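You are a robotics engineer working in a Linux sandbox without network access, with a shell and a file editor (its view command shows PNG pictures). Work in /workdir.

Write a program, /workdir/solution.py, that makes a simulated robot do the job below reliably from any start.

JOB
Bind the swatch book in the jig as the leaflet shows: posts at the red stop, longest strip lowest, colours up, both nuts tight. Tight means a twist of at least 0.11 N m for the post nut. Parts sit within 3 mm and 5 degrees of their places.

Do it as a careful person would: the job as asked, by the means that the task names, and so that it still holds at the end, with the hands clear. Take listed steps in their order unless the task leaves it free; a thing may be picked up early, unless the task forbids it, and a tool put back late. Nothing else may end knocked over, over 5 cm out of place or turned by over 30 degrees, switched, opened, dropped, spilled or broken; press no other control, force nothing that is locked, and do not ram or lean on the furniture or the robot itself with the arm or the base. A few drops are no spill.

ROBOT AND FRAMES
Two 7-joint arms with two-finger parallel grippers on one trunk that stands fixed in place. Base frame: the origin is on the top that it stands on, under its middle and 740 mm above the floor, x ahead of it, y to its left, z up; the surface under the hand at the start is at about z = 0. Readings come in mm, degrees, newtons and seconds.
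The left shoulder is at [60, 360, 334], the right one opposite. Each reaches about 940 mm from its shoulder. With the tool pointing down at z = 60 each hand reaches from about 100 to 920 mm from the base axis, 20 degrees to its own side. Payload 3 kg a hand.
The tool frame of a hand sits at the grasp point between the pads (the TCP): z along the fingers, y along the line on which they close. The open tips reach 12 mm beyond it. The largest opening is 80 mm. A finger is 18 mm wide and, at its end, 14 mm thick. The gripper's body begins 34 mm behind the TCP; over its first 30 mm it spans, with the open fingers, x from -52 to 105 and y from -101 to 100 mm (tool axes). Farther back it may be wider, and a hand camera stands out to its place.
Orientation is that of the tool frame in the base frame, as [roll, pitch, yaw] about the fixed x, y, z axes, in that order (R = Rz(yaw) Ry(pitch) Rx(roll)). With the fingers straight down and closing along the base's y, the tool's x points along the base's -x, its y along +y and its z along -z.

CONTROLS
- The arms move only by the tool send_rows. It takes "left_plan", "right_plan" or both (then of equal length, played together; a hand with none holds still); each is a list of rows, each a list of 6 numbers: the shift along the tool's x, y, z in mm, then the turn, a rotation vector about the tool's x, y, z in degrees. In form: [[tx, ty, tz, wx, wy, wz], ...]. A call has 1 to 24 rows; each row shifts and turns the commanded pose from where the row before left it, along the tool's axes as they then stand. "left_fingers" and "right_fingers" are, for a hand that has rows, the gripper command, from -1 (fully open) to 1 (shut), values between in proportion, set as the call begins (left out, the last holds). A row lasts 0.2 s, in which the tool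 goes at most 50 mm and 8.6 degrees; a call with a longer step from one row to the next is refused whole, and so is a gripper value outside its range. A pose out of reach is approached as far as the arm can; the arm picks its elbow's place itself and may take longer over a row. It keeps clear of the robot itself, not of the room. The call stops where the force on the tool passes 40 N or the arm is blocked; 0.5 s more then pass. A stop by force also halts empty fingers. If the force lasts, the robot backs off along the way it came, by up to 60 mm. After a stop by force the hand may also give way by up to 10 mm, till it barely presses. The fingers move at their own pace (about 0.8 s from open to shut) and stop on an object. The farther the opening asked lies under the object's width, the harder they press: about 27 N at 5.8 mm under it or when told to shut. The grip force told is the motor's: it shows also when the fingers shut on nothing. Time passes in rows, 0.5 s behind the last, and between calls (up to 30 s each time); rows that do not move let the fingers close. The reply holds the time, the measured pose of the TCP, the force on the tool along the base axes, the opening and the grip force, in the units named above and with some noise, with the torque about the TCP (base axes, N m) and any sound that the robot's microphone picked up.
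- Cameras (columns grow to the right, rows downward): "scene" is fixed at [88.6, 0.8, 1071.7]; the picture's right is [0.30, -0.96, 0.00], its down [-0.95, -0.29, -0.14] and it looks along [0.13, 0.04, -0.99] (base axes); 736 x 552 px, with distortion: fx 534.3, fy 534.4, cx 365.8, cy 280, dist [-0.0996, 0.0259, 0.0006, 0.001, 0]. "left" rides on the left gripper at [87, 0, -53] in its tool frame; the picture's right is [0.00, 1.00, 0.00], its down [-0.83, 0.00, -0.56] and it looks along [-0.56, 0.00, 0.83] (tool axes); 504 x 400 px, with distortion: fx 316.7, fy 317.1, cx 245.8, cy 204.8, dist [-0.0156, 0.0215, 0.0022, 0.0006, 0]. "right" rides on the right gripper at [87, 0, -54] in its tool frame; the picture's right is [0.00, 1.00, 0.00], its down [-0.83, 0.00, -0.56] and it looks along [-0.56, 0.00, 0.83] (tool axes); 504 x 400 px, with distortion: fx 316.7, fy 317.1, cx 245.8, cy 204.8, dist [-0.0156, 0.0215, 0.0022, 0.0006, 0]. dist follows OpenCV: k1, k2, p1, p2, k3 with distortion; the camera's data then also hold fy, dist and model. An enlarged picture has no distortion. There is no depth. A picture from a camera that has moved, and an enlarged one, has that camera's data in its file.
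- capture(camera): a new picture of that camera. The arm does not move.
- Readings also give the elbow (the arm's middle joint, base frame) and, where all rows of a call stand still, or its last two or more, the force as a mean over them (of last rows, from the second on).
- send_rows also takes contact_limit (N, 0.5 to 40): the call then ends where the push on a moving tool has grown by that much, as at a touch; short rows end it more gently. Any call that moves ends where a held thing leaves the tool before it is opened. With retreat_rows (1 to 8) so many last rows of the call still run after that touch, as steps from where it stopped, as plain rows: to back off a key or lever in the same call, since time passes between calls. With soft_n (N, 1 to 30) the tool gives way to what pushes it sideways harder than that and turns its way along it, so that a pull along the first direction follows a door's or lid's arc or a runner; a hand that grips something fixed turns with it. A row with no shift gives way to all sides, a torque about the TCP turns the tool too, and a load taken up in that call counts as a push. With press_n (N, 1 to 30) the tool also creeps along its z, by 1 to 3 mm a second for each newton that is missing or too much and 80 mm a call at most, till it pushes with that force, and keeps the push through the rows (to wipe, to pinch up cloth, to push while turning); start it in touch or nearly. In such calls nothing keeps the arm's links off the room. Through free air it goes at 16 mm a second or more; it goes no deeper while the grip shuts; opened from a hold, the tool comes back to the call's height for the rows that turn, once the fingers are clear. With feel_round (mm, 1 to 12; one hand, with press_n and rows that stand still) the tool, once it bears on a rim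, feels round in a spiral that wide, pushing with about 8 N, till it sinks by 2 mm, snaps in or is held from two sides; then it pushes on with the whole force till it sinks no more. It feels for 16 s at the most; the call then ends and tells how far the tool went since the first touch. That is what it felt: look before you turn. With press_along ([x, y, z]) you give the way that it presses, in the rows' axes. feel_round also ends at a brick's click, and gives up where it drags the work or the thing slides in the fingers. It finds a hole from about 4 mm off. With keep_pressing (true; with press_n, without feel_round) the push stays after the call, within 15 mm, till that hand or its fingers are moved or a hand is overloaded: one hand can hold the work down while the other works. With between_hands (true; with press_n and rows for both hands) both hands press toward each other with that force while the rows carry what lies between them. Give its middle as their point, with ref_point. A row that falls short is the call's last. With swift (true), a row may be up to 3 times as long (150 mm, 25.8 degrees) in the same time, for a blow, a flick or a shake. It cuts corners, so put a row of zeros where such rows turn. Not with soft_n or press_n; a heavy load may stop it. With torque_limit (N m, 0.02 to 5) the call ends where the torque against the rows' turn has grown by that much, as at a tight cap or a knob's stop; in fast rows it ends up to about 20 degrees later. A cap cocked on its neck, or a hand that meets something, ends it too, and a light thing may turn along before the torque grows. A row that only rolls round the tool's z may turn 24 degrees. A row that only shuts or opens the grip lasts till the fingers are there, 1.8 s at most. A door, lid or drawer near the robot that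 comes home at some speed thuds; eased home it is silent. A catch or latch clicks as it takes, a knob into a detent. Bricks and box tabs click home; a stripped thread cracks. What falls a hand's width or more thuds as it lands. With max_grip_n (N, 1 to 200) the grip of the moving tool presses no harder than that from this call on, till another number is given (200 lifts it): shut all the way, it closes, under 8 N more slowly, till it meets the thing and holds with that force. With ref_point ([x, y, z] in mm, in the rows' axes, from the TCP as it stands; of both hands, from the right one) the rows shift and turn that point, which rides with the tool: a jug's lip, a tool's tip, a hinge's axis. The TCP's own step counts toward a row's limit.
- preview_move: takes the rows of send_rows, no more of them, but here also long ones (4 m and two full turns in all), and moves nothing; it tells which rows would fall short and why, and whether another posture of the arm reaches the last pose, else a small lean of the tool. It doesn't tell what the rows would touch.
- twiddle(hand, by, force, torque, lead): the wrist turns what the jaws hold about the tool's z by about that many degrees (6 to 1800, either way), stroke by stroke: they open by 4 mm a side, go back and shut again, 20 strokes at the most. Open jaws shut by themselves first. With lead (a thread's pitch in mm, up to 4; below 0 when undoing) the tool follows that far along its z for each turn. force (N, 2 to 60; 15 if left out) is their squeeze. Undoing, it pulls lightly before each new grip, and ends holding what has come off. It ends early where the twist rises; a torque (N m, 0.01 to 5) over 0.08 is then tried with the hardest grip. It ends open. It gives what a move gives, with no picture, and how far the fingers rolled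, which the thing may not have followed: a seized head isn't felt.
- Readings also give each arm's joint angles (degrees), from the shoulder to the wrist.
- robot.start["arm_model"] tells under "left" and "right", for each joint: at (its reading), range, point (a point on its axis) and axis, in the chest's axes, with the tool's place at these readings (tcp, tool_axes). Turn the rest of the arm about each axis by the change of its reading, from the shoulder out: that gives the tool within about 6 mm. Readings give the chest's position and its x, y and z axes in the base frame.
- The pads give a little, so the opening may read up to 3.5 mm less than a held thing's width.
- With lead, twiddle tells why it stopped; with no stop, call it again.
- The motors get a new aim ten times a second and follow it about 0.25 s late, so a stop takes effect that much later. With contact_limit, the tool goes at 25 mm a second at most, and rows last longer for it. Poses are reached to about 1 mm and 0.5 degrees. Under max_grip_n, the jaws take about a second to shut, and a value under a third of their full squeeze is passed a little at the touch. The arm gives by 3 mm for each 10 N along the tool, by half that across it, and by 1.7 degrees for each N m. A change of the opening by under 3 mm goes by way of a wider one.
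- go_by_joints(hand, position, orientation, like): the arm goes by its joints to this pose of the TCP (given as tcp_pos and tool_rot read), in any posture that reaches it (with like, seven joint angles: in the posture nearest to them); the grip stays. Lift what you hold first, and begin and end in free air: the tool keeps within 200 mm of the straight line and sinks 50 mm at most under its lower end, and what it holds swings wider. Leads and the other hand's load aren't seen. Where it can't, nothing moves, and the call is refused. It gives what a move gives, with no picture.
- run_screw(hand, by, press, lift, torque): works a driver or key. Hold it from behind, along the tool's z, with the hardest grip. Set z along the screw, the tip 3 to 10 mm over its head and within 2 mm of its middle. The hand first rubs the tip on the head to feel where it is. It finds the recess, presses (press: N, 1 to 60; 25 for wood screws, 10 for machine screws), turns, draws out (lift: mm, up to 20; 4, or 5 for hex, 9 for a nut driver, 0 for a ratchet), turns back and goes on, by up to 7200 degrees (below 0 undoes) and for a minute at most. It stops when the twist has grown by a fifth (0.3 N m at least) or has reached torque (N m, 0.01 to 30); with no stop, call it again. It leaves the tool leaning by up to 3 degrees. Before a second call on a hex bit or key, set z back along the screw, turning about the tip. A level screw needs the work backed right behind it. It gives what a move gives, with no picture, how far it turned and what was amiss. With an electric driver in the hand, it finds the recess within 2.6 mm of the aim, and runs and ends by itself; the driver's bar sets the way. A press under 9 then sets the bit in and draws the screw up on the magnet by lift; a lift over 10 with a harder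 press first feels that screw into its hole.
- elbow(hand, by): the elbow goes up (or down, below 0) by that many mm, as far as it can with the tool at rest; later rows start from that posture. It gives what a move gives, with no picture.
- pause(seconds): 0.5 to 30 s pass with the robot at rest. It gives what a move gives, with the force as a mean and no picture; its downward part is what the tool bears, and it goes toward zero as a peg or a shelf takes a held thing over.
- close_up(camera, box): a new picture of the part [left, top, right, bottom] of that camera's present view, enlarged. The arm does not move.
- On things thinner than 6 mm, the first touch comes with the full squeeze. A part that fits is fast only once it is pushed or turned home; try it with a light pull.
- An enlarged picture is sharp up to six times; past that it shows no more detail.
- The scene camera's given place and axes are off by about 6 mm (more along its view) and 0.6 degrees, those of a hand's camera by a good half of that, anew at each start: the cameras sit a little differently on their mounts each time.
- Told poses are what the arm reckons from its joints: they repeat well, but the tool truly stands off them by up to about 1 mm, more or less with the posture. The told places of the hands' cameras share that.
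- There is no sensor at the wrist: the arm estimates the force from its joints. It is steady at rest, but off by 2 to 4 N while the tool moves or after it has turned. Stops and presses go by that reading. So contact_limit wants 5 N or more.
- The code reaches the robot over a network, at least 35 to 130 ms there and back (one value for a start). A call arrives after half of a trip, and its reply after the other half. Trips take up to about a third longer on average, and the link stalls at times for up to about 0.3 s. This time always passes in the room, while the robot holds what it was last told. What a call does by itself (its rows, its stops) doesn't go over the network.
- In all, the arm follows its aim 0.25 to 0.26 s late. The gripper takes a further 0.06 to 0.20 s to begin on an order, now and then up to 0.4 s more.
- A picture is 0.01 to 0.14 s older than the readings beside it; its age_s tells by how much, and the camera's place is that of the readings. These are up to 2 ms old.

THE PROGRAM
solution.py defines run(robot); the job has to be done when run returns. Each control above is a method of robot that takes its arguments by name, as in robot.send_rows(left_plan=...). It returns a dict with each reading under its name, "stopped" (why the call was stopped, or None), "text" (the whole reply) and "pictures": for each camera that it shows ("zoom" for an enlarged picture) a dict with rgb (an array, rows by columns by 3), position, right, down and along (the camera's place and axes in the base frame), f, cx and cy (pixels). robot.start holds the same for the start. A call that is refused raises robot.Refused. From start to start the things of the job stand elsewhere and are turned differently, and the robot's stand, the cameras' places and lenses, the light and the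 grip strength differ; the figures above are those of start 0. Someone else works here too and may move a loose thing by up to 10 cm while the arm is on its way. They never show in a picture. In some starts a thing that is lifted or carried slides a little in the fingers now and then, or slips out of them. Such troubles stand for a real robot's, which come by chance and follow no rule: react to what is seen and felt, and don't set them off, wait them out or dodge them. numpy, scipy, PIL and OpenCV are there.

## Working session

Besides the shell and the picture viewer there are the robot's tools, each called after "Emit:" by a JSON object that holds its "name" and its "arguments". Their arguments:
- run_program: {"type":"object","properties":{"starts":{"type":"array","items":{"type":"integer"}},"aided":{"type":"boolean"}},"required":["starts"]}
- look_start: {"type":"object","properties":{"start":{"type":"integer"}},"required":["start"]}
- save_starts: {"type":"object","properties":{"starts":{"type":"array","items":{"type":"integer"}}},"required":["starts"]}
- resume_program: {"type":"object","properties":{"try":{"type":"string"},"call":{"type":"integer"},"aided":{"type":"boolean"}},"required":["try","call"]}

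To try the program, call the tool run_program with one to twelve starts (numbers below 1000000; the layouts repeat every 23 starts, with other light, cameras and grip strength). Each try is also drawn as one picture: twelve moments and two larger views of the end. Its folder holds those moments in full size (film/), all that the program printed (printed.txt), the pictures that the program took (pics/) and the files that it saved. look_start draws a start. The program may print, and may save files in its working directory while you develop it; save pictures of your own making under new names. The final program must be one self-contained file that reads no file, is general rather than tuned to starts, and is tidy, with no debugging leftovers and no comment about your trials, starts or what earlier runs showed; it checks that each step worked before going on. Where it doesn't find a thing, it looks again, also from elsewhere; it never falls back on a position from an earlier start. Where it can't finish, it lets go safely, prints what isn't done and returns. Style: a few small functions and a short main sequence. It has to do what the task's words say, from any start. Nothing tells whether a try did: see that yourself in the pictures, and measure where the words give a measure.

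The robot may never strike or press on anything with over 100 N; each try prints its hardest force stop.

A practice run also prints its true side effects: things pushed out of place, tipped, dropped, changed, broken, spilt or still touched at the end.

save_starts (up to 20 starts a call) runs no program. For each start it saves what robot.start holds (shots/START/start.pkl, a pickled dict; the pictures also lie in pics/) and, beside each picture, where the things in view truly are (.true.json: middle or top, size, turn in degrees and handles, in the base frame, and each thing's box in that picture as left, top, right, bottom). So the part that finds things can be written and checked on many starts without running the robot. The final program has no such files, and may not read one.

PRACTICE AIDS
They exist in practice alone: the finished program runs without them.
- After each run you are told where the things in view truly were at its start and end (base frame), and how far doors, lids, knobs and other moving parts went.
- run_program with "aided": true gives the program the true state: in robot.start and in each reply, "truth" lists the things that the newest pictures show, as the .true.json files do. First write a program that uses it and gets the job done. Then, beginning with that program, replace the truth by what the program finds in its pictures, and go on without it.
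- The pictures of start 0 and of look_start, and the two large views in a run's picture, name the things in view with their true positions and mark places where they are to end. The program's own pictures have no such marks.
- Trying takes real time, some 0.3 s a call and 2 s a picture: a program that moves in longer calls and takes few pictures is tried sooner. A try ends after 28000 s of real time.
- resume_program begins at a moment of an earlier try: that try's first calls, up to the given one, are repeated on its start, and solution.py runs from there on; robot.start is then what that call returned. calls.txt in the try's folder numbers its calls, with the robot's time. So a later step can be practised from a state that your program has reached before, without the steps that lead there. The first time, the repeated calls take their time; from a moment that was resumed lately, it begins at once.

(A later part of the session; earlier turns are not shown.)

```bash
cd /workdir && ls && ls dev runs && wc -l src/*.py && cat src/a_head.py src/b_vision.py
```

```text
dev
mont.py
pics
runs
shots
solution.py
src
start0
dev:
base0.py
cal.py
col.py
fin.py
geo.py
hooks.py
jig.py
kin.py
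lay.py
lg.sh
mk.sh
mkd.sh
mount0.npy
mount1.npy
ov.py
res.py
show.py
src_old
t1.py
t2.py
t3.py
tri.py
x1.py
x2.py
x3.py

runs:
002_start0
003_start0
004_start0
005_start0
006_start0
006_start10
006_start2
006_start24
006_start3
006_start6
006_start9
007_start5
008_start5
009_start0
009_start5
009_start7
010_start7
011_start5
012_start7
013_start5
  114 src/a_head.py
  320 src/b_vision.py
  128 src/c_arm.py
  116 src/d_bench.py
  113 src/e_plan.py
  199 src/f_task.py
  990 total
"""Binds the swatch book: back cover into the jig, strips and front cover onto its posts, two nuts.

Lengths are in mm, angles in degrees; a pose is a 4 x 4 matrix in the base frame. The frame of a
plate sits in the middle of its top face, x pointing to the end with the holes. The jig's frame
sits on the table, x pointing to the red stop. A nut's frame sits in the middle of its foot.
"""
from collections import namedtuple
from itertools import product

import cv2
import numpy as np
from scipy.ndimage import gaussian_filter1d
from scipy.spatial.transform import Rotation

Part = namedtuple("Part", "name paint length")
PLATES = [Part("back cover", "black", 176), Part("purple strip", "purple", 165),
          Part("blue strip", "blue", 154), Part("teal strip", "teal", 143),
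          Part("green strip", "green", 132), Part("yellow strip", "yellow", 121),
          Part("orange strip", "orange", 110), Part("red strip", "red", 99),
          Part("front cover", "white", 88)]
NUTS = [Part("first nut", "brass", 23.4), Part("second nut", "brass", 23.4)]
BACK = PLATES[0]
WIDTH, THICK = 50.0, 3.0
HOLES, HOLE_RADIUS = (16.0, 68.0), 3.5          # measured from the end of a plate
POST_HEIGHT = 34.0                              # above the back cover
BED_HEIGHT, STOP_HEIGHT = 16.0, 19.4
NUT_PROFILE = ((8.5, 0), (8.5, 4), (11.7, 11), (11.7, 21.5), (10.5, 23))    # radius, height

CARRY = 90.0                                    # height of the TCP on its way
DETOUR = 60.0                                   # cost of setting a part down for another grip
BLOCKED = 1000.0                                # cost of a grip that the fingers cannot get to
# Rounds of looking over the table: x and z of the TCP, lean of the tool, and the places along y.
LOOKOUTS = ((360, 440, 27, (640, 330, 20, -290)), (330, 380, 42, (760, 460, 160, -140, -440)),
            (430, 330, 22, (-420, -180, 60, 300, 540, 780)))
FINGER_TIP, FINGER_THICK = 12.0, 14.2
# Edges of the finger at +y as its camera sees them, y counted from the face of the pad.
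FINGER_EDGES = (((6.4, 9, 11.55), (6.4, 1, 11.55)), ((8.8, 14.15, -4), (8.8, 14.1, 7)),
                ((-8.8, 0, 0), (-8.8, 0, -5.2)), ((-8.8, 1, -5.67), (-8.8, 7, -5.67)),
                ((9, 22.9, -17), (9, 16, -7)), ((-9, 8.42, -7), (-9, 13.53, -17)))

TABLE_RGB = np.array([0.87, 1.0, 0.81])
# Ranges of hue, saturation and brightness (that of the table nearby is 1).
PAINTS = {"table": ((65, 150), (0.10, 0.31), (0, 9)), "red": ((-20, 12), (0.35, 1), (0.3, 9)),
          "orange": ((13, 30), (0.5, 1), (0.8, 9)), "yellow": ((38, 62), (0.45, 1), (0.9, 9)),
          "green": ((95, 140), (0.31, 1), (0.6, 9)), "teal": ((160, 198), (0.3, 1), (0.4, 9)),
          "blue": ((205, 245), (0.3, 1), (0.4, 9)), "purple": ((250, 300), (0.22, 1), (0.3, 9)),
          "brass": ((25, 62), (0.38, 1), (0, 9)), "wood": ((18, 45), (0.25, 0.62), (0.3, 9)),
          "black": ((-40, 320), (0, 0.2), (0, 0.62)), "grey": ((-40, 320), (0, 0.12), (0.5, 1.3)),
          "white": ((-40, 320), (0, 0.13), (1.15, 9)), "paper": ((25, 75), (0.04, 0.2), (0.95, 9))}


class Unfinished(Exception):
    """A step could not be done."""


# ---------------------------------------------------------------- geometry

def shift(x=0.0, y=0.0, z=0.0):
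    pose = np.eye(4)
    pose[:3, 3] = x, y, z
    return pose


def turn(x=0.0, y=0.0, z=0.0):
    pose = np.eye(4)
    pose[:3, :3] = Rotation.from_rotvec([x, y, z], degrees=True).as_matrix()
    return pose


def inverse(pose):
    return np.linalg.inv(pose)


def apply(pose, points):
    return np.asarray(points, float) @ pose[:3, :3].T + pose[:3, 3]


def between(first, second):
    """Shift and rotation vector that lead from one pose to another, in the axes of the first."""
    step = inverse(first) @ second
    return np.r_[step[:3, 3], Rotation.from_matrix(step[:3, :3]).as_rotvec(degrees=True)]


def heading(pose):
    return np.degrees(np.arctan2(-pose[0, 1], pose[1, 1]))


def tilt(pose):
    return np.degrees(np.arccos(min(1.0, abs(pose[2, 2]))))


def level(pose, z=None):
    return shift(pose[0, 3], pose[1, 3], pose[2, 3] if z is None else z) @ turn(z=heading(pose))


def raised(pose, z=CARRY):
    return shift(z=max(0.0, z - pose[2, 3])) @ pose


def close(first, second, distance, angle):
    way = between(first, second)
    return np.linalg.norm(way[:3]) < distance and np.linalg.norm(way[3:]) < angle


def wrap(angle, middle=0.0):
    return (angle - middle + 180) % 360 - 180 + middle


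def grid(xs, ys, zs=(0.0,)):
    return np.stack(np.meshgrid(xs, ys, zs, indexing="ij"), -1).reshape(-1, 3).astype(float)


DOWN = turn(y=180)


# ---------------------------------------------------------------- pictures

class View:
    """An undistorted picture, the pose of its camera, and which of its pixels the fingers hide."""

    def __init__(self, picture, camera, balance, fingers=()):
        self.rgb = picture["rgb"].astype(np.float32) * np.float32(balance)
        self.focal, self.centre = picture["f"], np.array([picture["cx"], picture["cy"]])
        self.camera = camera
        self.smooth = cv2.GaussianBlur(self.rgb, (0, 0), 0.8)
        self.clear = np.pad(np.ones_like(self.rgb[2:-2, 2:-2, 0]), 2)
        for corners in fingers:
            self.hide(corners)
        self.hsv = cv2.cvtColor(self.smooth, cv2.COLOR_RGB2HSV)
        self.hsv[..., 0] = wrap(self.hsv[..., 0], 140)
        self.hsv[..., 2] /= 255
        self.hsv[..., 2] /= self.table_light()

    def hide(self, points):
        hull = cv2.convexHull(np.int32(np.clip(self.project(points), -1e4, 1e4)))
        cv2.fillConvexPoly(self.clear, hull, 0)
        cv2.polylines(self.clear, [hull], True, 0, 5)

    def table_light(self):
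        """The brightness of the table round each pixel."""
        table, value = self.paint("table"), self.hsv[..., 2]
        mean = ((table * value).sum() + 0.5) / (table.sum() + 1)
        spread = [cv2.blur(cv2.blur(image, (61, 61)), (61, 61)) for image in (table * value, table)]
        return (spread[0] + 0.02 * mean) / (spread[1] + 0.02)

    def paint(self, name):
        low, high = np.array(PAINTS[name], np.float32).T
        return cv2.inRange(self.hsv, low, high) / np.float32(255) * self.clear

    def project(self, points):
        local = apply(inverse(self.camera), points)
        return local[..., :2] / np.maximum(local[..., 2:], 1) * self.focal + self.centre

    def shows(self, image, points):
        """The values of an image of this view at points of the room; 0 outside it."""
        return sample(image, self.project(points))


def sample(image, pixels):
    pixels = np.clip(pixels, -1e4, 1e4).astype(np.float32)
    if pixels.ndim == 2:
        return sample(image, pixels[None])[0]
    return cv2.remap(image, pixels[..., 0], pixels[..., 1], cv2.INTER_LINEAR)


def white_balance(picture):
    """Gains that give the table its own colour."""
    rgb = cv2.GaussianBlur(picture["rgb"].astype(np.float32), (0, 0), 1.5)
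    table = cv2.inRange(cv2.cvtColor(rgb, cv2.COLOR_RGB2HSV), (58, 0.11, 40), (170, 0.45, 245)) > 0
    if table.mean() < 0.05:
        return np.ones(3)
    colour = np.median(rgb[table], axis=0)
    return TABLE_RGB * colour[1] / colour


# ---------------------------------------------------------------- outlines
# An outline is a function of the eye's place in the thing's frame. It gives groups of edge points
# (point, tangent, height of the side face in sight below it), each group with its paint.

def line(start, end, count):
    start, end = np.array(start, float), np.array(end, float)
    steps = (np.arange(count)[:, None] + 1) / (count + 1)
    tangent = (end - start) / np.linalg.norm(end - start)
    return np.c_[start + steps * (end - start), np.tile(tangent, (count, 1)), np.zeros(count)]


def with_sides(edges, eye, height):
    outward = np.cross(edges[:, 3:6], (0, 0, 1))
    edges[:, 6] = height * (((eye - edges[:, :3]) * outward).sum(1) > 0)
    return edges


def polygon(corners, z, spacing):
    sides = zip(corners, corners[1:] + corners[:1])
    return np.vstack([line((*a, z), (*b, z), max(1, int(np.hypot(*np.subtract(a, b)) / spacing)))
                      for a, b in sides])


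def rectangle(length, width, z, spacing):
    x, y = length / 2, width / 2
    return polygon([(-x, -y), (x, -y), (x, y), (-x, y)], z, spacing)


def ring(x, z, radius, count):
    angle = np.linspace(0, -2 * np.pi, count, endpoint=False)
    cos, sin, zero = np.cos(angle), np.sin(angle), np.zeros(count)
    return np.c_[x + radius * cos, radius * sin, z + zero, sin, -cos, zero, zero]


def silhouette(profile, x, eye, count):
    """Edge points round an upright turned part."""
    points = np.vstack([ring(x, z, radius, 48)[:, :3] for radius, z in profile])
    ahead = points.mean(0) - eye
    right = np.cross(ahead, (0.01, 0.02, 1))
    axes = np.array([right, np.cross(ahead, right), ahead])
    seen = (points - eye) @ (axes.T / np.linalg.norm(axes, axis=1))
    flat = seen[:, :2] / seen[:, 2:]
    hull = cv2.convexHull(np.float32(1000 * flat), clockwise=True, returnPoints=False).ravel()
    hull = np.r_[hull, hull[0]]
    run = np.r_[0, np.cumsum(np.linalg.norm(np.diff(flat[hull], axis=0), axis=1))]
    at = np.linspace(0, run[-1], count, endpoint=False)
    here, onward = (np.stack([np.interp(s, run, axis) for axis in points[hull].T], 1)
                    for s in (at, at + run[-1] / 300))
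    tangent = (onward - here) / np.linalg.norm(onward - here, axis=1, keepdims=True)
    return np.c_[here, tangent, np.zeros(count)]


def hole_places(plate):
    return [plate.length / 2 - distance for distance in HOLES]


def posts_outline(covered):
    profile = ((3, covered), (3, POST_HEIGHT - 5), (1.7, POST_HEIGHT))
    return lambda eye: [(silhouette(profile, x, eye, 30), "brass") for x in hole_places(BACK)]


def plate_outline(plate):
    def outline(eye):
        rim = with_sides(rectangle(plate.length, WIDTH, 0, 3), eye, THICK)
        if plate is BACK:
            return [(rim, plate.paint)] + posts_outline(0)(eye)
        holes = [with_sides(ring(x, 0, HOLE_RADIUS, 16), eye, THICK) for x in hole_places(plate)]
        return [(edges, plate.paint) for edges in [rim] + holes]
    return outline


def jig_outline(eye):
    half = [(95.8, 30.85), (70.1, 30.85), (70.1, 25.85), (88.8, 25.85)]
    red = polygon(half + [(x, -y) for x, y in reversed(half)], STOP_HEIGHT, 2.5)
    grey = red * (-1, -1, 1, -1, -1, 1, 1)
    return [(with_sides(rectangle(209.6, 90, 6.8, 8), eye, 7), None),
            (with_sides(rectangle(169.6, 39.6, BED_HEIGHT, 8), eye, 9), None),
            (with_sides(red, eye, 12), "red"), (with_sides(grey, eye, 12), None)]


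def nut_outline(eye):
    return [(silhouette(NUT_PROFILE, 0, eye, 60), "brass")]


def outline_of(part):
    return nut_outline if part in NUTS else plate_outline(part)


def fingers_outline(opening):
    right = np.vstack([line(start, end, 10) for start, end in FINGER_EDGES])
    right[:, 1] += opening / 2
    return lambda eye: [(right, None), (right * (1, -1, 1, -1, 1, -1, 1), None)]


def finger_blocks(tool, opening):
    """The corners of the tip and of the shank of either finger."""
    tip = grid((-9, 9), (0, 14.5), (-6, 12))
    shank = np.r_[grid((-10, 10), (7, 15.5), [-5]), grid((-11, 11), (22, 36), [-34])]
    return [apply(tool, (block + (0, opening / 2, 0)) * (1, side, 1))
            for block in (tip, shank) for side in (1, -1)]


# ---------------------------------------------------------------- fitting outlines to pictures

Fit = namedtuple("Fit", "pose quality")


def find_edges(view, pose, edges, inside, reach):
    """Seeks each edge point's edge across the outline: gives pixel, normal and whether found."""
    points = apply(pose, edges[:, :3])
    pixels = view.project(points)
    along = view.project(points + 0.05 * edges[:, 3:6] @ pose[:3, :3].T) - pixels
    normal = along[:, ::-1] * (-1, 1) / (np.linalg.norm(along, axis=1, keepdims=True) + 1e-9)
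    steps = np.arange(-np.ceil(reach) - 1, np.ceil(reach) + 1.1, 0.5)
    track = pixels[:, None] + steps[:, None] * normal[:, None]
    slope = gaussian_filter1d(np.sqrt(sample(view.smooth, track) + 10), 1.0, axis=1, order=1)
    slope = np.linalg.norm(slope, axis=2)
    before, at, after = slope[:, :-2], slope[:, 1:-1], slope[:, 2:]
    track, steps = track[:, 1:-1], steps[1:-1]
    score = np.sqrt(at) * (at >= before) * (at > after) * (at > 0.06) * (sample(view.clear, track) > 0.9)
    score *= 1 - 0.4 * (steps / steps[-1]) ** 2
    if inside is not None:
        score *= 0.3 + sample(inside, track - 2 * normal[:, None]) * (
            1 - 0.5 * sample(inside, track + 2 * normal[:, None]))
    best = np.arange(len(edges)), score.argmax(1)
    peak = (before - after)[best] / np.minimum((before - 2 * at + after)[best], -1e-9) / 4
    return track[best] + np.clip(peak, -0.25, 0.25)[:, None] * normal, normal, score[best] > 0


def misses(view, pose, edges, targets, normal):
    """By how many pixels each point misses its edge, and how that changes with the pose."""
    upper, lower = edges[:, :3], edges[:, :3] - edges[:, 6:] * (0, 0, 1)
    miss = [((view.project(apply(pose, points)) - targets) * normal).sum(1) for points in (upper, lower)]
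    is_lower = abs(miss[1]) < abs(miss[0])
    points, miss = np.where(is_lower[:, None], lower, upper), np.where(is_lower, miss[1], miss[0])
    nudges = [axis + 0 * points for axis in np.eye(3)]
    nudges += [np.radians(np.cross(axis, points)) for axis in np.eye(3)]
    moved = ((view.project(apply(pose, points + 0.01 * np.array(nudges))) - targets) * normal).sum(2)
    return miss, np.c_[(moved - miss).T / 0.01, np.ones(len(miss))]


def fit_outline(view, outline, guess, doubt, reach):
    """Moves an outline from a guess onto the picture's edges.

    doubt is how far each of the six coordinates may be off, reach how far off (mm) an edge is
    sought. A seventh unknown takes up the swelling of the outline by blur. The quality is the
    share of the points in sight that end on an edge, as a mean over the groups of the outline.
    """
    scale = view.focal / np.linalg.norm(guess[:3, 3] - view.camera[:3, 3])
    finest = max(2.0, 0.6 * scale)
    stiffness = np.diag(np.r_[doubt, 0.4] ** -2.0)
    pose, swelling, paints = guess, 0.0, {None: None}
    for span in np.r_[np.geomspace(max(reach * scale, finest), finest, 5), finest]:
        groups = outline(apply(inverse(pose), view.camera[:3, 3]))
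        paints.update({paint: view.paint(paint) for _, paint in groups if paint not in paints})
        finds = [find_edges(view, pose, edges, paints[paint], span) for edges, paint in groups]
        targets, normal, found = (np.concatenate(part) for part in zip(*finds))
        edges = np.vstack([edges for edges, _ in groups])
        for tolerance in span * np.array([0.6, 0.3, 0.2]):
            miss, slopes = misses(view, pose, edges, targets - swelling * normal, normal)
            weight = found * np.where(edges[:, 6] > 0, 0.3, 1) / (1 + (miss / tolerance) ** 2) ** 2
            weighted = slopes.T * weight * (2 / span) ** 2
            pull = stiffness @ np.r_[between(guess, pose), swelling]
            step = -np.linalg.solve(weighted @ slopes + stiffness, weighted @ miss + pull)
            pose, swelling = pose @ shift(*step[:3]) @ turn(*step[3:6]), swelling + step[6]
    in_sight = view.shows(view.clear, apply(pose, edges[:, :3])) > 0.9
    hit = found & in_sight & (abs(miss) < 0.4 * finest)
    cuts = np.cumsum([len(edges) for edges, _ in groups])[:-1]
    shares = [hits.sum() / seen.sum() for hits, seen in zip(np.split(hit, cuts), np.split(in_sight, cuts))
              if seen.mean() > 0.3]
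    return Fit(pose, np.mean(shares) if shares else 0.0)


def best_fit(view, outline, guesses, doubt, reach):
    fits = [fit_outline(view, outline, guess, doubt, reach) for guess in guesses]
    return max(fits, key=lambda fit: fit.quality, default=Fit(None, 0.0))


# ---------------------------------------------------------------- finding things

CELL = 2.5
MAP_X, MAP_Y = np.arange(-60, 620, CELL), np.arange(-700, 1000, CELL)


def from_above(view, image, z):
    """An image of the view, laid onto the level plane at a height."""
    return view.shows(image, grid(MAP_X, MAP_Y, [z]).reshape(len(MAP_X), len(MAP_Y), 3))


def match(layers, z, angles, count, least):
    """The best level poses of a pattern: layers are pairs of a map and a weight function of x, y."""
    cells = np.argwhere(sum(image for image, _ in layers) > 0.5)
    if len(cells) == 0:
        return []
    low, high = cells.min(0), cells.max(0) + 1
    x, y = np.mgrid[-50:51, -50:51] * CELL
    scores = []
    for angle in np.radians(angles):
        along, across = x * np.cos(angle) + y * np.sin(angle), y * np.cos(angle) - x * np.sin(angle)
        scores.append(sum(cv2.filter2D(image[low[0]:high[0], low[1]:high[1]], -1,
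                                       np.float32(weights(along, across)), borderType=cv2.BORDER_CONSTANT)
                          for image, weights in layers))
    best, turned, poses = np.max(scores, 0), np.argmax(scores, 0), []
    while len(poses) < count and best.max() > least:
        i, j = np.unravel_index(best.argmax(), best.shape)
        poses.append(shift(MAP_X[low[0] + i], MAP_Y[low[1] + j], z) @ turn(z=angles[turned[i, j]]))
        best[max(i - 8, 0):i + 9, max(j - 8, 0):j + 9] = 0
    return poses


def patch(length, width, rim=8):
    """Weights that ask for a filled rectangle with an empty rim."""
    def weights(x, y):
        beyond = np.maximum(abs(x) - length / 2, abs(y) - width / 2)
        inner, outer = beyond < 0, (beyond > 2) & (beyond < 2 + rim)
        return inner / inner.sum() - outer / outer.sum()
    return weights


def painted(view, plate, pose):
    """The share of the plate's face in sight that has its paint."""
    face = apply(pose, grid(np.linspace(-0.45, 0.45, 16) * plate.length, (-18, -9, 9, 18)))
    return view.shows(view.paint(plate.paint), face).sum() / max(view.shows(view.clear, face).sum(), 16)


def fit_part(view, part, guesses, reach=8):
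    """The best fit of a part from some guesses, or None if it does not look like that part."""
    if part in NUTS:
        fit = best_fit(view, nut_outline, guesses, (reach, reach, 1, 0.3, 0.3, 0.1), min(reach, 5))
        return fit if fit.quality > 0.68 else None
    guesses = [pose @ turn(z=end) for pose in guesses for end in (0, 180)]
    fit = best_fit(view, plate_outline(part), guesses, reach * np.array([1, 1, 0.75, 1.25, 0.75, 0.75]), reach)
    if fit.quality < 0.58 or fit.pose[2, 3] < -6 or painted(view, part, fit.pose) < 0.6:
        return None
    lowest = apply(fit.pose, rectangle(part.length, WIDTH, -THICK, 3)[:, :3])[:, 2].min()
    return Fit(shift(z=max(0.0, -lowest)) @ fit.pose, fit.quality)


def find_part(view, part):
    """Fits of everything on the table that looks like a part."""
    painting = from_above(view, view.paint(part.paint), 12)
    if part in NUTS:
        guesses = match([(painting, patch(20, 20, 14))], 0, [0], 6, 0.4)
    else:
        guesses = match([(painting, patch(part.length, WIDTH))], 12, np.arange(0, 180, 6), 3, 0.45)
    fits = [fit_part(view, part, [guess]) for guess in guesses]
    return [fit for fit in fits if fit and fit.pose[2, 3] < 70]


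def find_jig(view):
    def stop(x, y):
        inner = (x > 70) & (x < 97) & (abs(y) < 32) & ((x > 88) | (abs(y) > 25))
        outer = (x > 50) & (x < 112) & (abs(y) < 20) & (abs(x - 92) > 10)
        return inner / inner.sum() - outer / outer.sum()
    dull = np.maximum(view.paint("grey"), view.paint("black"))
    layers = [(from_above(view, view.paint("red"), 15), stop), (from_above(view, dull, 7), patch(210, 90))]
    guesses = [level(pose, 0) for pose in match(layers, 0, np.arange(0, 360, 3), 3, 0.7)]
    fit = best_fit(view, jig_outline, guesses, (5, 5, 0.5, 0.1, 0.1, 3), 4)
    return fit if fit.quality > 0.5 else None
```

```bash
cd /workdir && cat src/c_arm.py src/d_bench.py
```

```text
# ---------------------------------------------------------------- an arm

class Arm:
    """One arm with its gripper and camera.

    Its posture is 0 with the wrist between base and hand, as usual. Close to its own base the arm
    only reaches with the wrist swung round beyond the hand, one way (1) or the other (-1).
    """

    def __init__(self, robot, side):
        self.robot, self.side, self.sign, self.posture = robot, side, 1 if side == "left" else -1, 0
        self.shoulder = np.add(robot.start["arm_model"][side]["point"][0], robot.start["chest position"])
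        self.base = shift(*self.shoulder[:2])
        self.rest = self.base @ turn(z=60 * self.sign) @ shift(360, 0, 300) @ DOWN
        self.read(robot.start)
        self.lens = robot.start["pictures"][side]
        camera = shift(*self.lens["position"])
        camera[:3, :3] = Rotation.from_matrix(
            np.c_[self.lens["right"], self.lens["down"], self.lens["along"]]).as_matrix()
        self.mount, self.balance, self.calibrated = inverse(self.pose) @ camera, np.ones(3), False

    def read(self, reply):
        self.pose = shift(*reply[self.side + "_tcp_pos"])
        self.pose[:3, :3] = Rotation.from_euler("xyz", reply[self.side + "_tool_rot"], degrees=True).as_matrix()
        self.opening = reply[self.side + "_gripper_width"]
        self.force = np.array(reply[self.side + "_ft_force"])
        return reply

    def calibrate(self, picture):
        """Finds from the open fingers in a picture how the camera sits on its mount."""
        guesses = [shift(*self.mount[:3, :3] @ offset) for offset in grid(range(-6, 7, 3), range(-6, 7, 3), (-4, 0, 4))]
        fit = best_fit(View(picture, self.mount, np.ones(3)), fingers_outline(self.opening), guesses,
                       (4, 4, 4, 0.3, 0.3, 0.3), 2)
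        self.balance = white_balance(picture)
        if fit.quality > 0.7:
            self.mount, self.calibrated = inverse(fit.pose) @ self.mount, True

    def look(self):
        box = [0, 0, *self.lens["rgb"].shape[1::-1]]
        picture = self.robot.close_up(camera=self.side, box=box)["pictures"]["zoom"]
        if not self.calibrated:
            self.calibrate(picture)
        return View(picture, self.pose @ self.mount, self.balance, finger_blocks(self.pose, self.opening))

    def last_joint(self, tool, posture):
        """How far the last joint is from the middle of its range at a tool pose."""
        x, y, _ = apply(inverse(tool), self.shoulder)
        return wrap(self.sign * np.degrees(np.arctan2(y, x)) + 45 - 115 * posture)

    def reaches(self, tool, posture):
        x, y, z = apply(inverse(tool), self.shoulder)
        radius, rise, twist = np.hypot(x, y), z + 207, abs(self.last_joint(tool, posture))
        if posture:
            return 150 < radius < min(385, 290 - 2.7 * rise) and twist < 124
        return 228 < np.hypot(radius - 88, rise) < 708 and twist < 150

    def postures(self, *tools):
        """The postures that reach all of these tool poses, the present one first."""
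        return [posture for posture in (self.posture, 0, 1, -1) if all(self.reaches(tool, posture) for tool in tools)]

    def move(self, *poses, pace=40.0, opening=None, **options):
        """Goes straight through the poses at pace mm a row; False if it did not get there."""
        path = [self.pose]
        for pose in poses:
            start, way = path[-1], between(path[-1], pose)
            count = int(max(np.linalg.norm(way[:3]) / pace, np.linalg.norm(way[3:]) / 8)) + 1
            path += [start @ shift(*step[:3]) @ turn(*step[3:]) for step in np.linspace(way / count, way, count)]
        if opening is not None:
            options[self.side + "_fingers"] = float(1 - opening / 40)
        for first in range(0, len(path) - 1, 24):
            leg = path[first:first + 25]
            options[self.side + "_plan"] = [between(*pair).tolist() for pair in zip(leg, leg[1:])]
            if self.read(self.robot.send_rows(**options))["stopped"] or not close(self.pose, leg[-1], 5, 4):
                return False
        return True

    def fingers(self, opening):
        self.move(self.pose, opening=opening)

    def ease(self, tool):
        """Comes down on a pose in short steps, each of which takes out what the last one missed."""
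        return all(self.move(shift(z=height) @ tool, pace=15) for height in (7, 4, 2, 0))

    def route(self, target):
        """Poses up, round the arm's own base and down, turning the way that the last joint allows."""
        ends = [raised(self.pose), raised(target)]
        spokes = [complex(*(end[:2, 3] - self.shoulder[:2])) for end in ends]
        twist = self.last_joint(ends[1], self.posture) - self.last_joint(ends[0], self.posture)
        swing = wrap(heading(ends[1]) - heading(ends[0]), self.sign * twist + np.diff(np.angle(spokes, True))[0])
        lean = between(turn(z=swing) @ ends[0], ends[1])[3:]
        poses = ends[:1]
        for share in np.linspace(0, 1, 2 + int(max(abs(swing) / 25, abs(spokes[1] - spokes[0]) / 78)))[1:-1]:
            pose = turn(z=share * swing) @ ends[0] @ turn(*share * lean)
            pose[:3, 3] = (1 - share) * ends[0][:3, 3] + share * ends[1][:3, 3]
            spoke = pose[:2, 3] - self.shoulder[:2]
            pose[:2, 3] += spoke * max(0, (260 if self.posture else 330) / np.linalg.norm(spoke) - 1)
            poses.append(pose)
        return poses + [ends[1], target]

    def change_posture(self, posture, target):
        """Swings the wrist round, off to one side where there is room for it."""
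        side = 50 if self.pose[1, 3] + target[1, 3] > 2 * self.shoulder[1] else -50

        def gate(tool, posture):
            twist = np.clip(self.last_joint(tool, posture), -100, 100)
            yaw = self.sign * (twist - 45 + 115 * posture)
            return self.base @ turn(z=side) @ shift(235 if posture else 330, 0, 140) @ turn(z=yaw) @ DOWN

        if not self.move(*self.route(gate(self.pose, self.posture))):
            return False
        end = gate(target, posture)
        like = [-self.sign * side - 70 * posture, 15 if posture else -12, 85 * posture, 160, 150 * posture,
                -28 if posture else 24, float(self.last_joint(end, posture)) - 45 - 25 * posture]
        angles = Rotation.from_matrix(end[:3, :3]).as_euler("xyz", degrees=True)
        reply = self.read(self.robot.go_by_joints(hand=self.side, position=end[:3, 3].tolist(),
                                                  orientation=angles.tolist(), like=like))
        self.posture = posture
        return not reply["stopped"]

    def travel(self, target, *onward, opening=None):
        """Goes to a pose over the things on the table, in a posture that also reaches the onward poses."""
        posture = (self.postures(target, *onward) + [self.posture])[0]
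        while posture != self.posture:
            if not self.change_posture(0 if self.posture else posture, target):
                return False
        return self.move(*self.route(target), opening=opening)


# ---------------------------------------------------------------- the bench

def surface(part):
    """Points on a part, in its own frame."""
    if part in NUTS:
        return np.vstack([ring(0, z, radius, 12)[:, :3] for radius, z in NUT_PROFILE])
    face = grid(np.linspace(-0.5, 0.5, 23) * part.length, np.linspace(-0.5, 0.5, 5) * WIDTH)
    return np.r_[face, grid(hole_places(part), [0], (12, 24, POST_HEIGHT))] if part is BACK else face


def gap(points, low, high):
    """How far the nearest point is from a box."""
    return np.maximum(low - points, points - high).max(1).min()


def room(obstacles, tool, opening):
    """How much room the open gripper has at a pose, up to 6 mm; the body's counts a quarter."""
    points = apply(inverse(tool), obstacles)
    points[:, 1] = abs(points[:, 1])
    over_table = apply(tool, grid((-52, 105), (-101, 101), [-34]))[:, 2].min() - 6
    return min(gap(points, (-9, -1, -6), (9, opening / 2 + FINGER_THICK, FINGER_TIP - 2)),
               gap(points, (-11, opening / 2 + 7, -34), (11, opening / 2 + 30, -8)),
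               gap(points, (-52, -1, -200), (105, 101, -34)) / 4 + 1, over_table / 4, 6)


class Bench:
    """The two arms and what they have seen of the table."""

    def __init__(self, robot):
        self.arms = [Arm(robot, "left"), Arm(robot, "right")]
        self.ground = {paint: np.zeros((len(MAP_X), len(MAP_Y)), np.float32) for paint in ("table", "paper", "wood")}
        self.loose, self.bound = {}, []
        self.jig = self.book = self.fixed = None

    def make_way_for(self, arm):
        for other in self.arms:
            if other is not arm and not close(other.pose, other.rest, 20, 20):
                other.travel(other.rest)

    def chart(self, view):
        for paint, image in self.ground.items():
            np.maximum(image, from_above(view, view.paint(paint), 10 if paint == "wood" else 0), out=image)

    def share_of(self, paint, points):
        return sample(self.ground[paint], (points[:, 1::-1] - (MAP_Y[0], MAP_X[0])) / CELL).mean()

    def leaflets(self):
        """Points on the leaflets, which lean back from where the table behind the jig meets paper."""
        foot = np.roll(self.ground["table"], 2, 0) * np.roll(self.ground["paper"], -2, 0) > 0.3
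        foot = cv2.morphologyEx(np.uint8(foot), cv2.MORPH_OPEN, np.ones((1, 7)))
        foot = cv2.dilate(foot, np.ones((1, 15))) * (MAP_X > self.jig[0, 3] + 170)[:, None]
        feet = [(MAP_X[column.argmax()] + 5, y) for column, y in zip(foot.T[::4], MAP_Y[::4]) if column.any()]
        return np.reshape([(x + 0.58 * z, y, z) for x, y in feet for z in range(0, 160, 12)], (-1, 3))

    def note_jig(self, views):
        fits = [fit for fit in map(find_jig, views) if fit]
        if fits:
            self.jig = level(max(fits, key=lambda fit: fit.quality).pose, 0)
            self.book = self.jig @ shift(z=BED_HEIGHT + THICK)
            jig = np.vstack([edges[:, :3] for edges, _ in jig_outline(np.zeros(3))])
            columns = [(arm.base, 92) for arm in self.arms] + [(np.eye(4), 50)]
            robot = [apply(base, ring(0, z, radius, 24)[:, :3]) for base, radius in columns for z in range(0, 250, 40)]
            self.fixed = np.vstack([apply(self.jig, jig), self.leaflets(), *robot])

    def obstacles(self, but):
        poses = {**self.loose, **{part: self.seat(part) for part in self.bound}}
        return np.vstack([self.fixed] + [apply(pose, surface(part)) for part, pose in poses.items() if part != but])

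    def seat(self, part):
        """Where a part belongs."""
        if part in NUTS:
            return self.book @ shift(hole_places(BACK)[NUTS.index(part)], 0, THICK * (len(PLATES) - 1))
        return self.book @ shift((BACK.length - part.length) / 2, 0, THICK * PLATES.index(part))

    def find(self, part, views):
        """Seeks a part all over some views; a nut is not taken for the other nut."""
        taken = [self.loose.get(nut, self.seat(nut)) for nut in NUTS if part in NUTS and nut != part]
        fits = [fit for view in views for fit in find_part(view, part)
                if not any(close(fit.pose, pose, 20, 360) for pose in taken)]
        if fits:
            self.loose[part] = max(fits, key=lambda fit: fit.quality).pose

    def sight(self, part, view):
        """Brings the loose parts in a close view up to date; tells whether this one is there."""
        for other, pose in list(self.loose.items()):
            in_view = view.shows(view.clear, apply(pose, surface(other))).mean() > 0.6
            fit = fit_part(view, other, [pose]) if in_view or other == part else None
            if fit:
                self.loose[other] = fit.pose
            elif other == part:
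                del self.loose[part]
        if part not in self.loose:
            self.find(part, [view])
        return part in self.loose

    def search(self, part):
        """Looks over the table from above, round after round, till the jig and this part are found."""
        for x, z, lean, ys in LOOKOUTS:
            views = []
            for y in ys:
                arm = self.arms[y < 100]
                self.make_way_for(arm)
                arm.travel(shift(x, y, z) @ DOWN @ turn(y=lean), opening=80)
                views.append(arm.look())
                self.chart(views[-1])
            if self.jig is None:
                self.note_jig(views)
            if self.jig is not None:
                for missing in PLATES + NUTS:
                    if missing not in self.loose and missing not in self.bound:
                        self.find(missing, views)
                if part in self.loose:
                    return
        raise Unfinished("I cannot find " + ("the jig" if self.jig is None else "it"))
```

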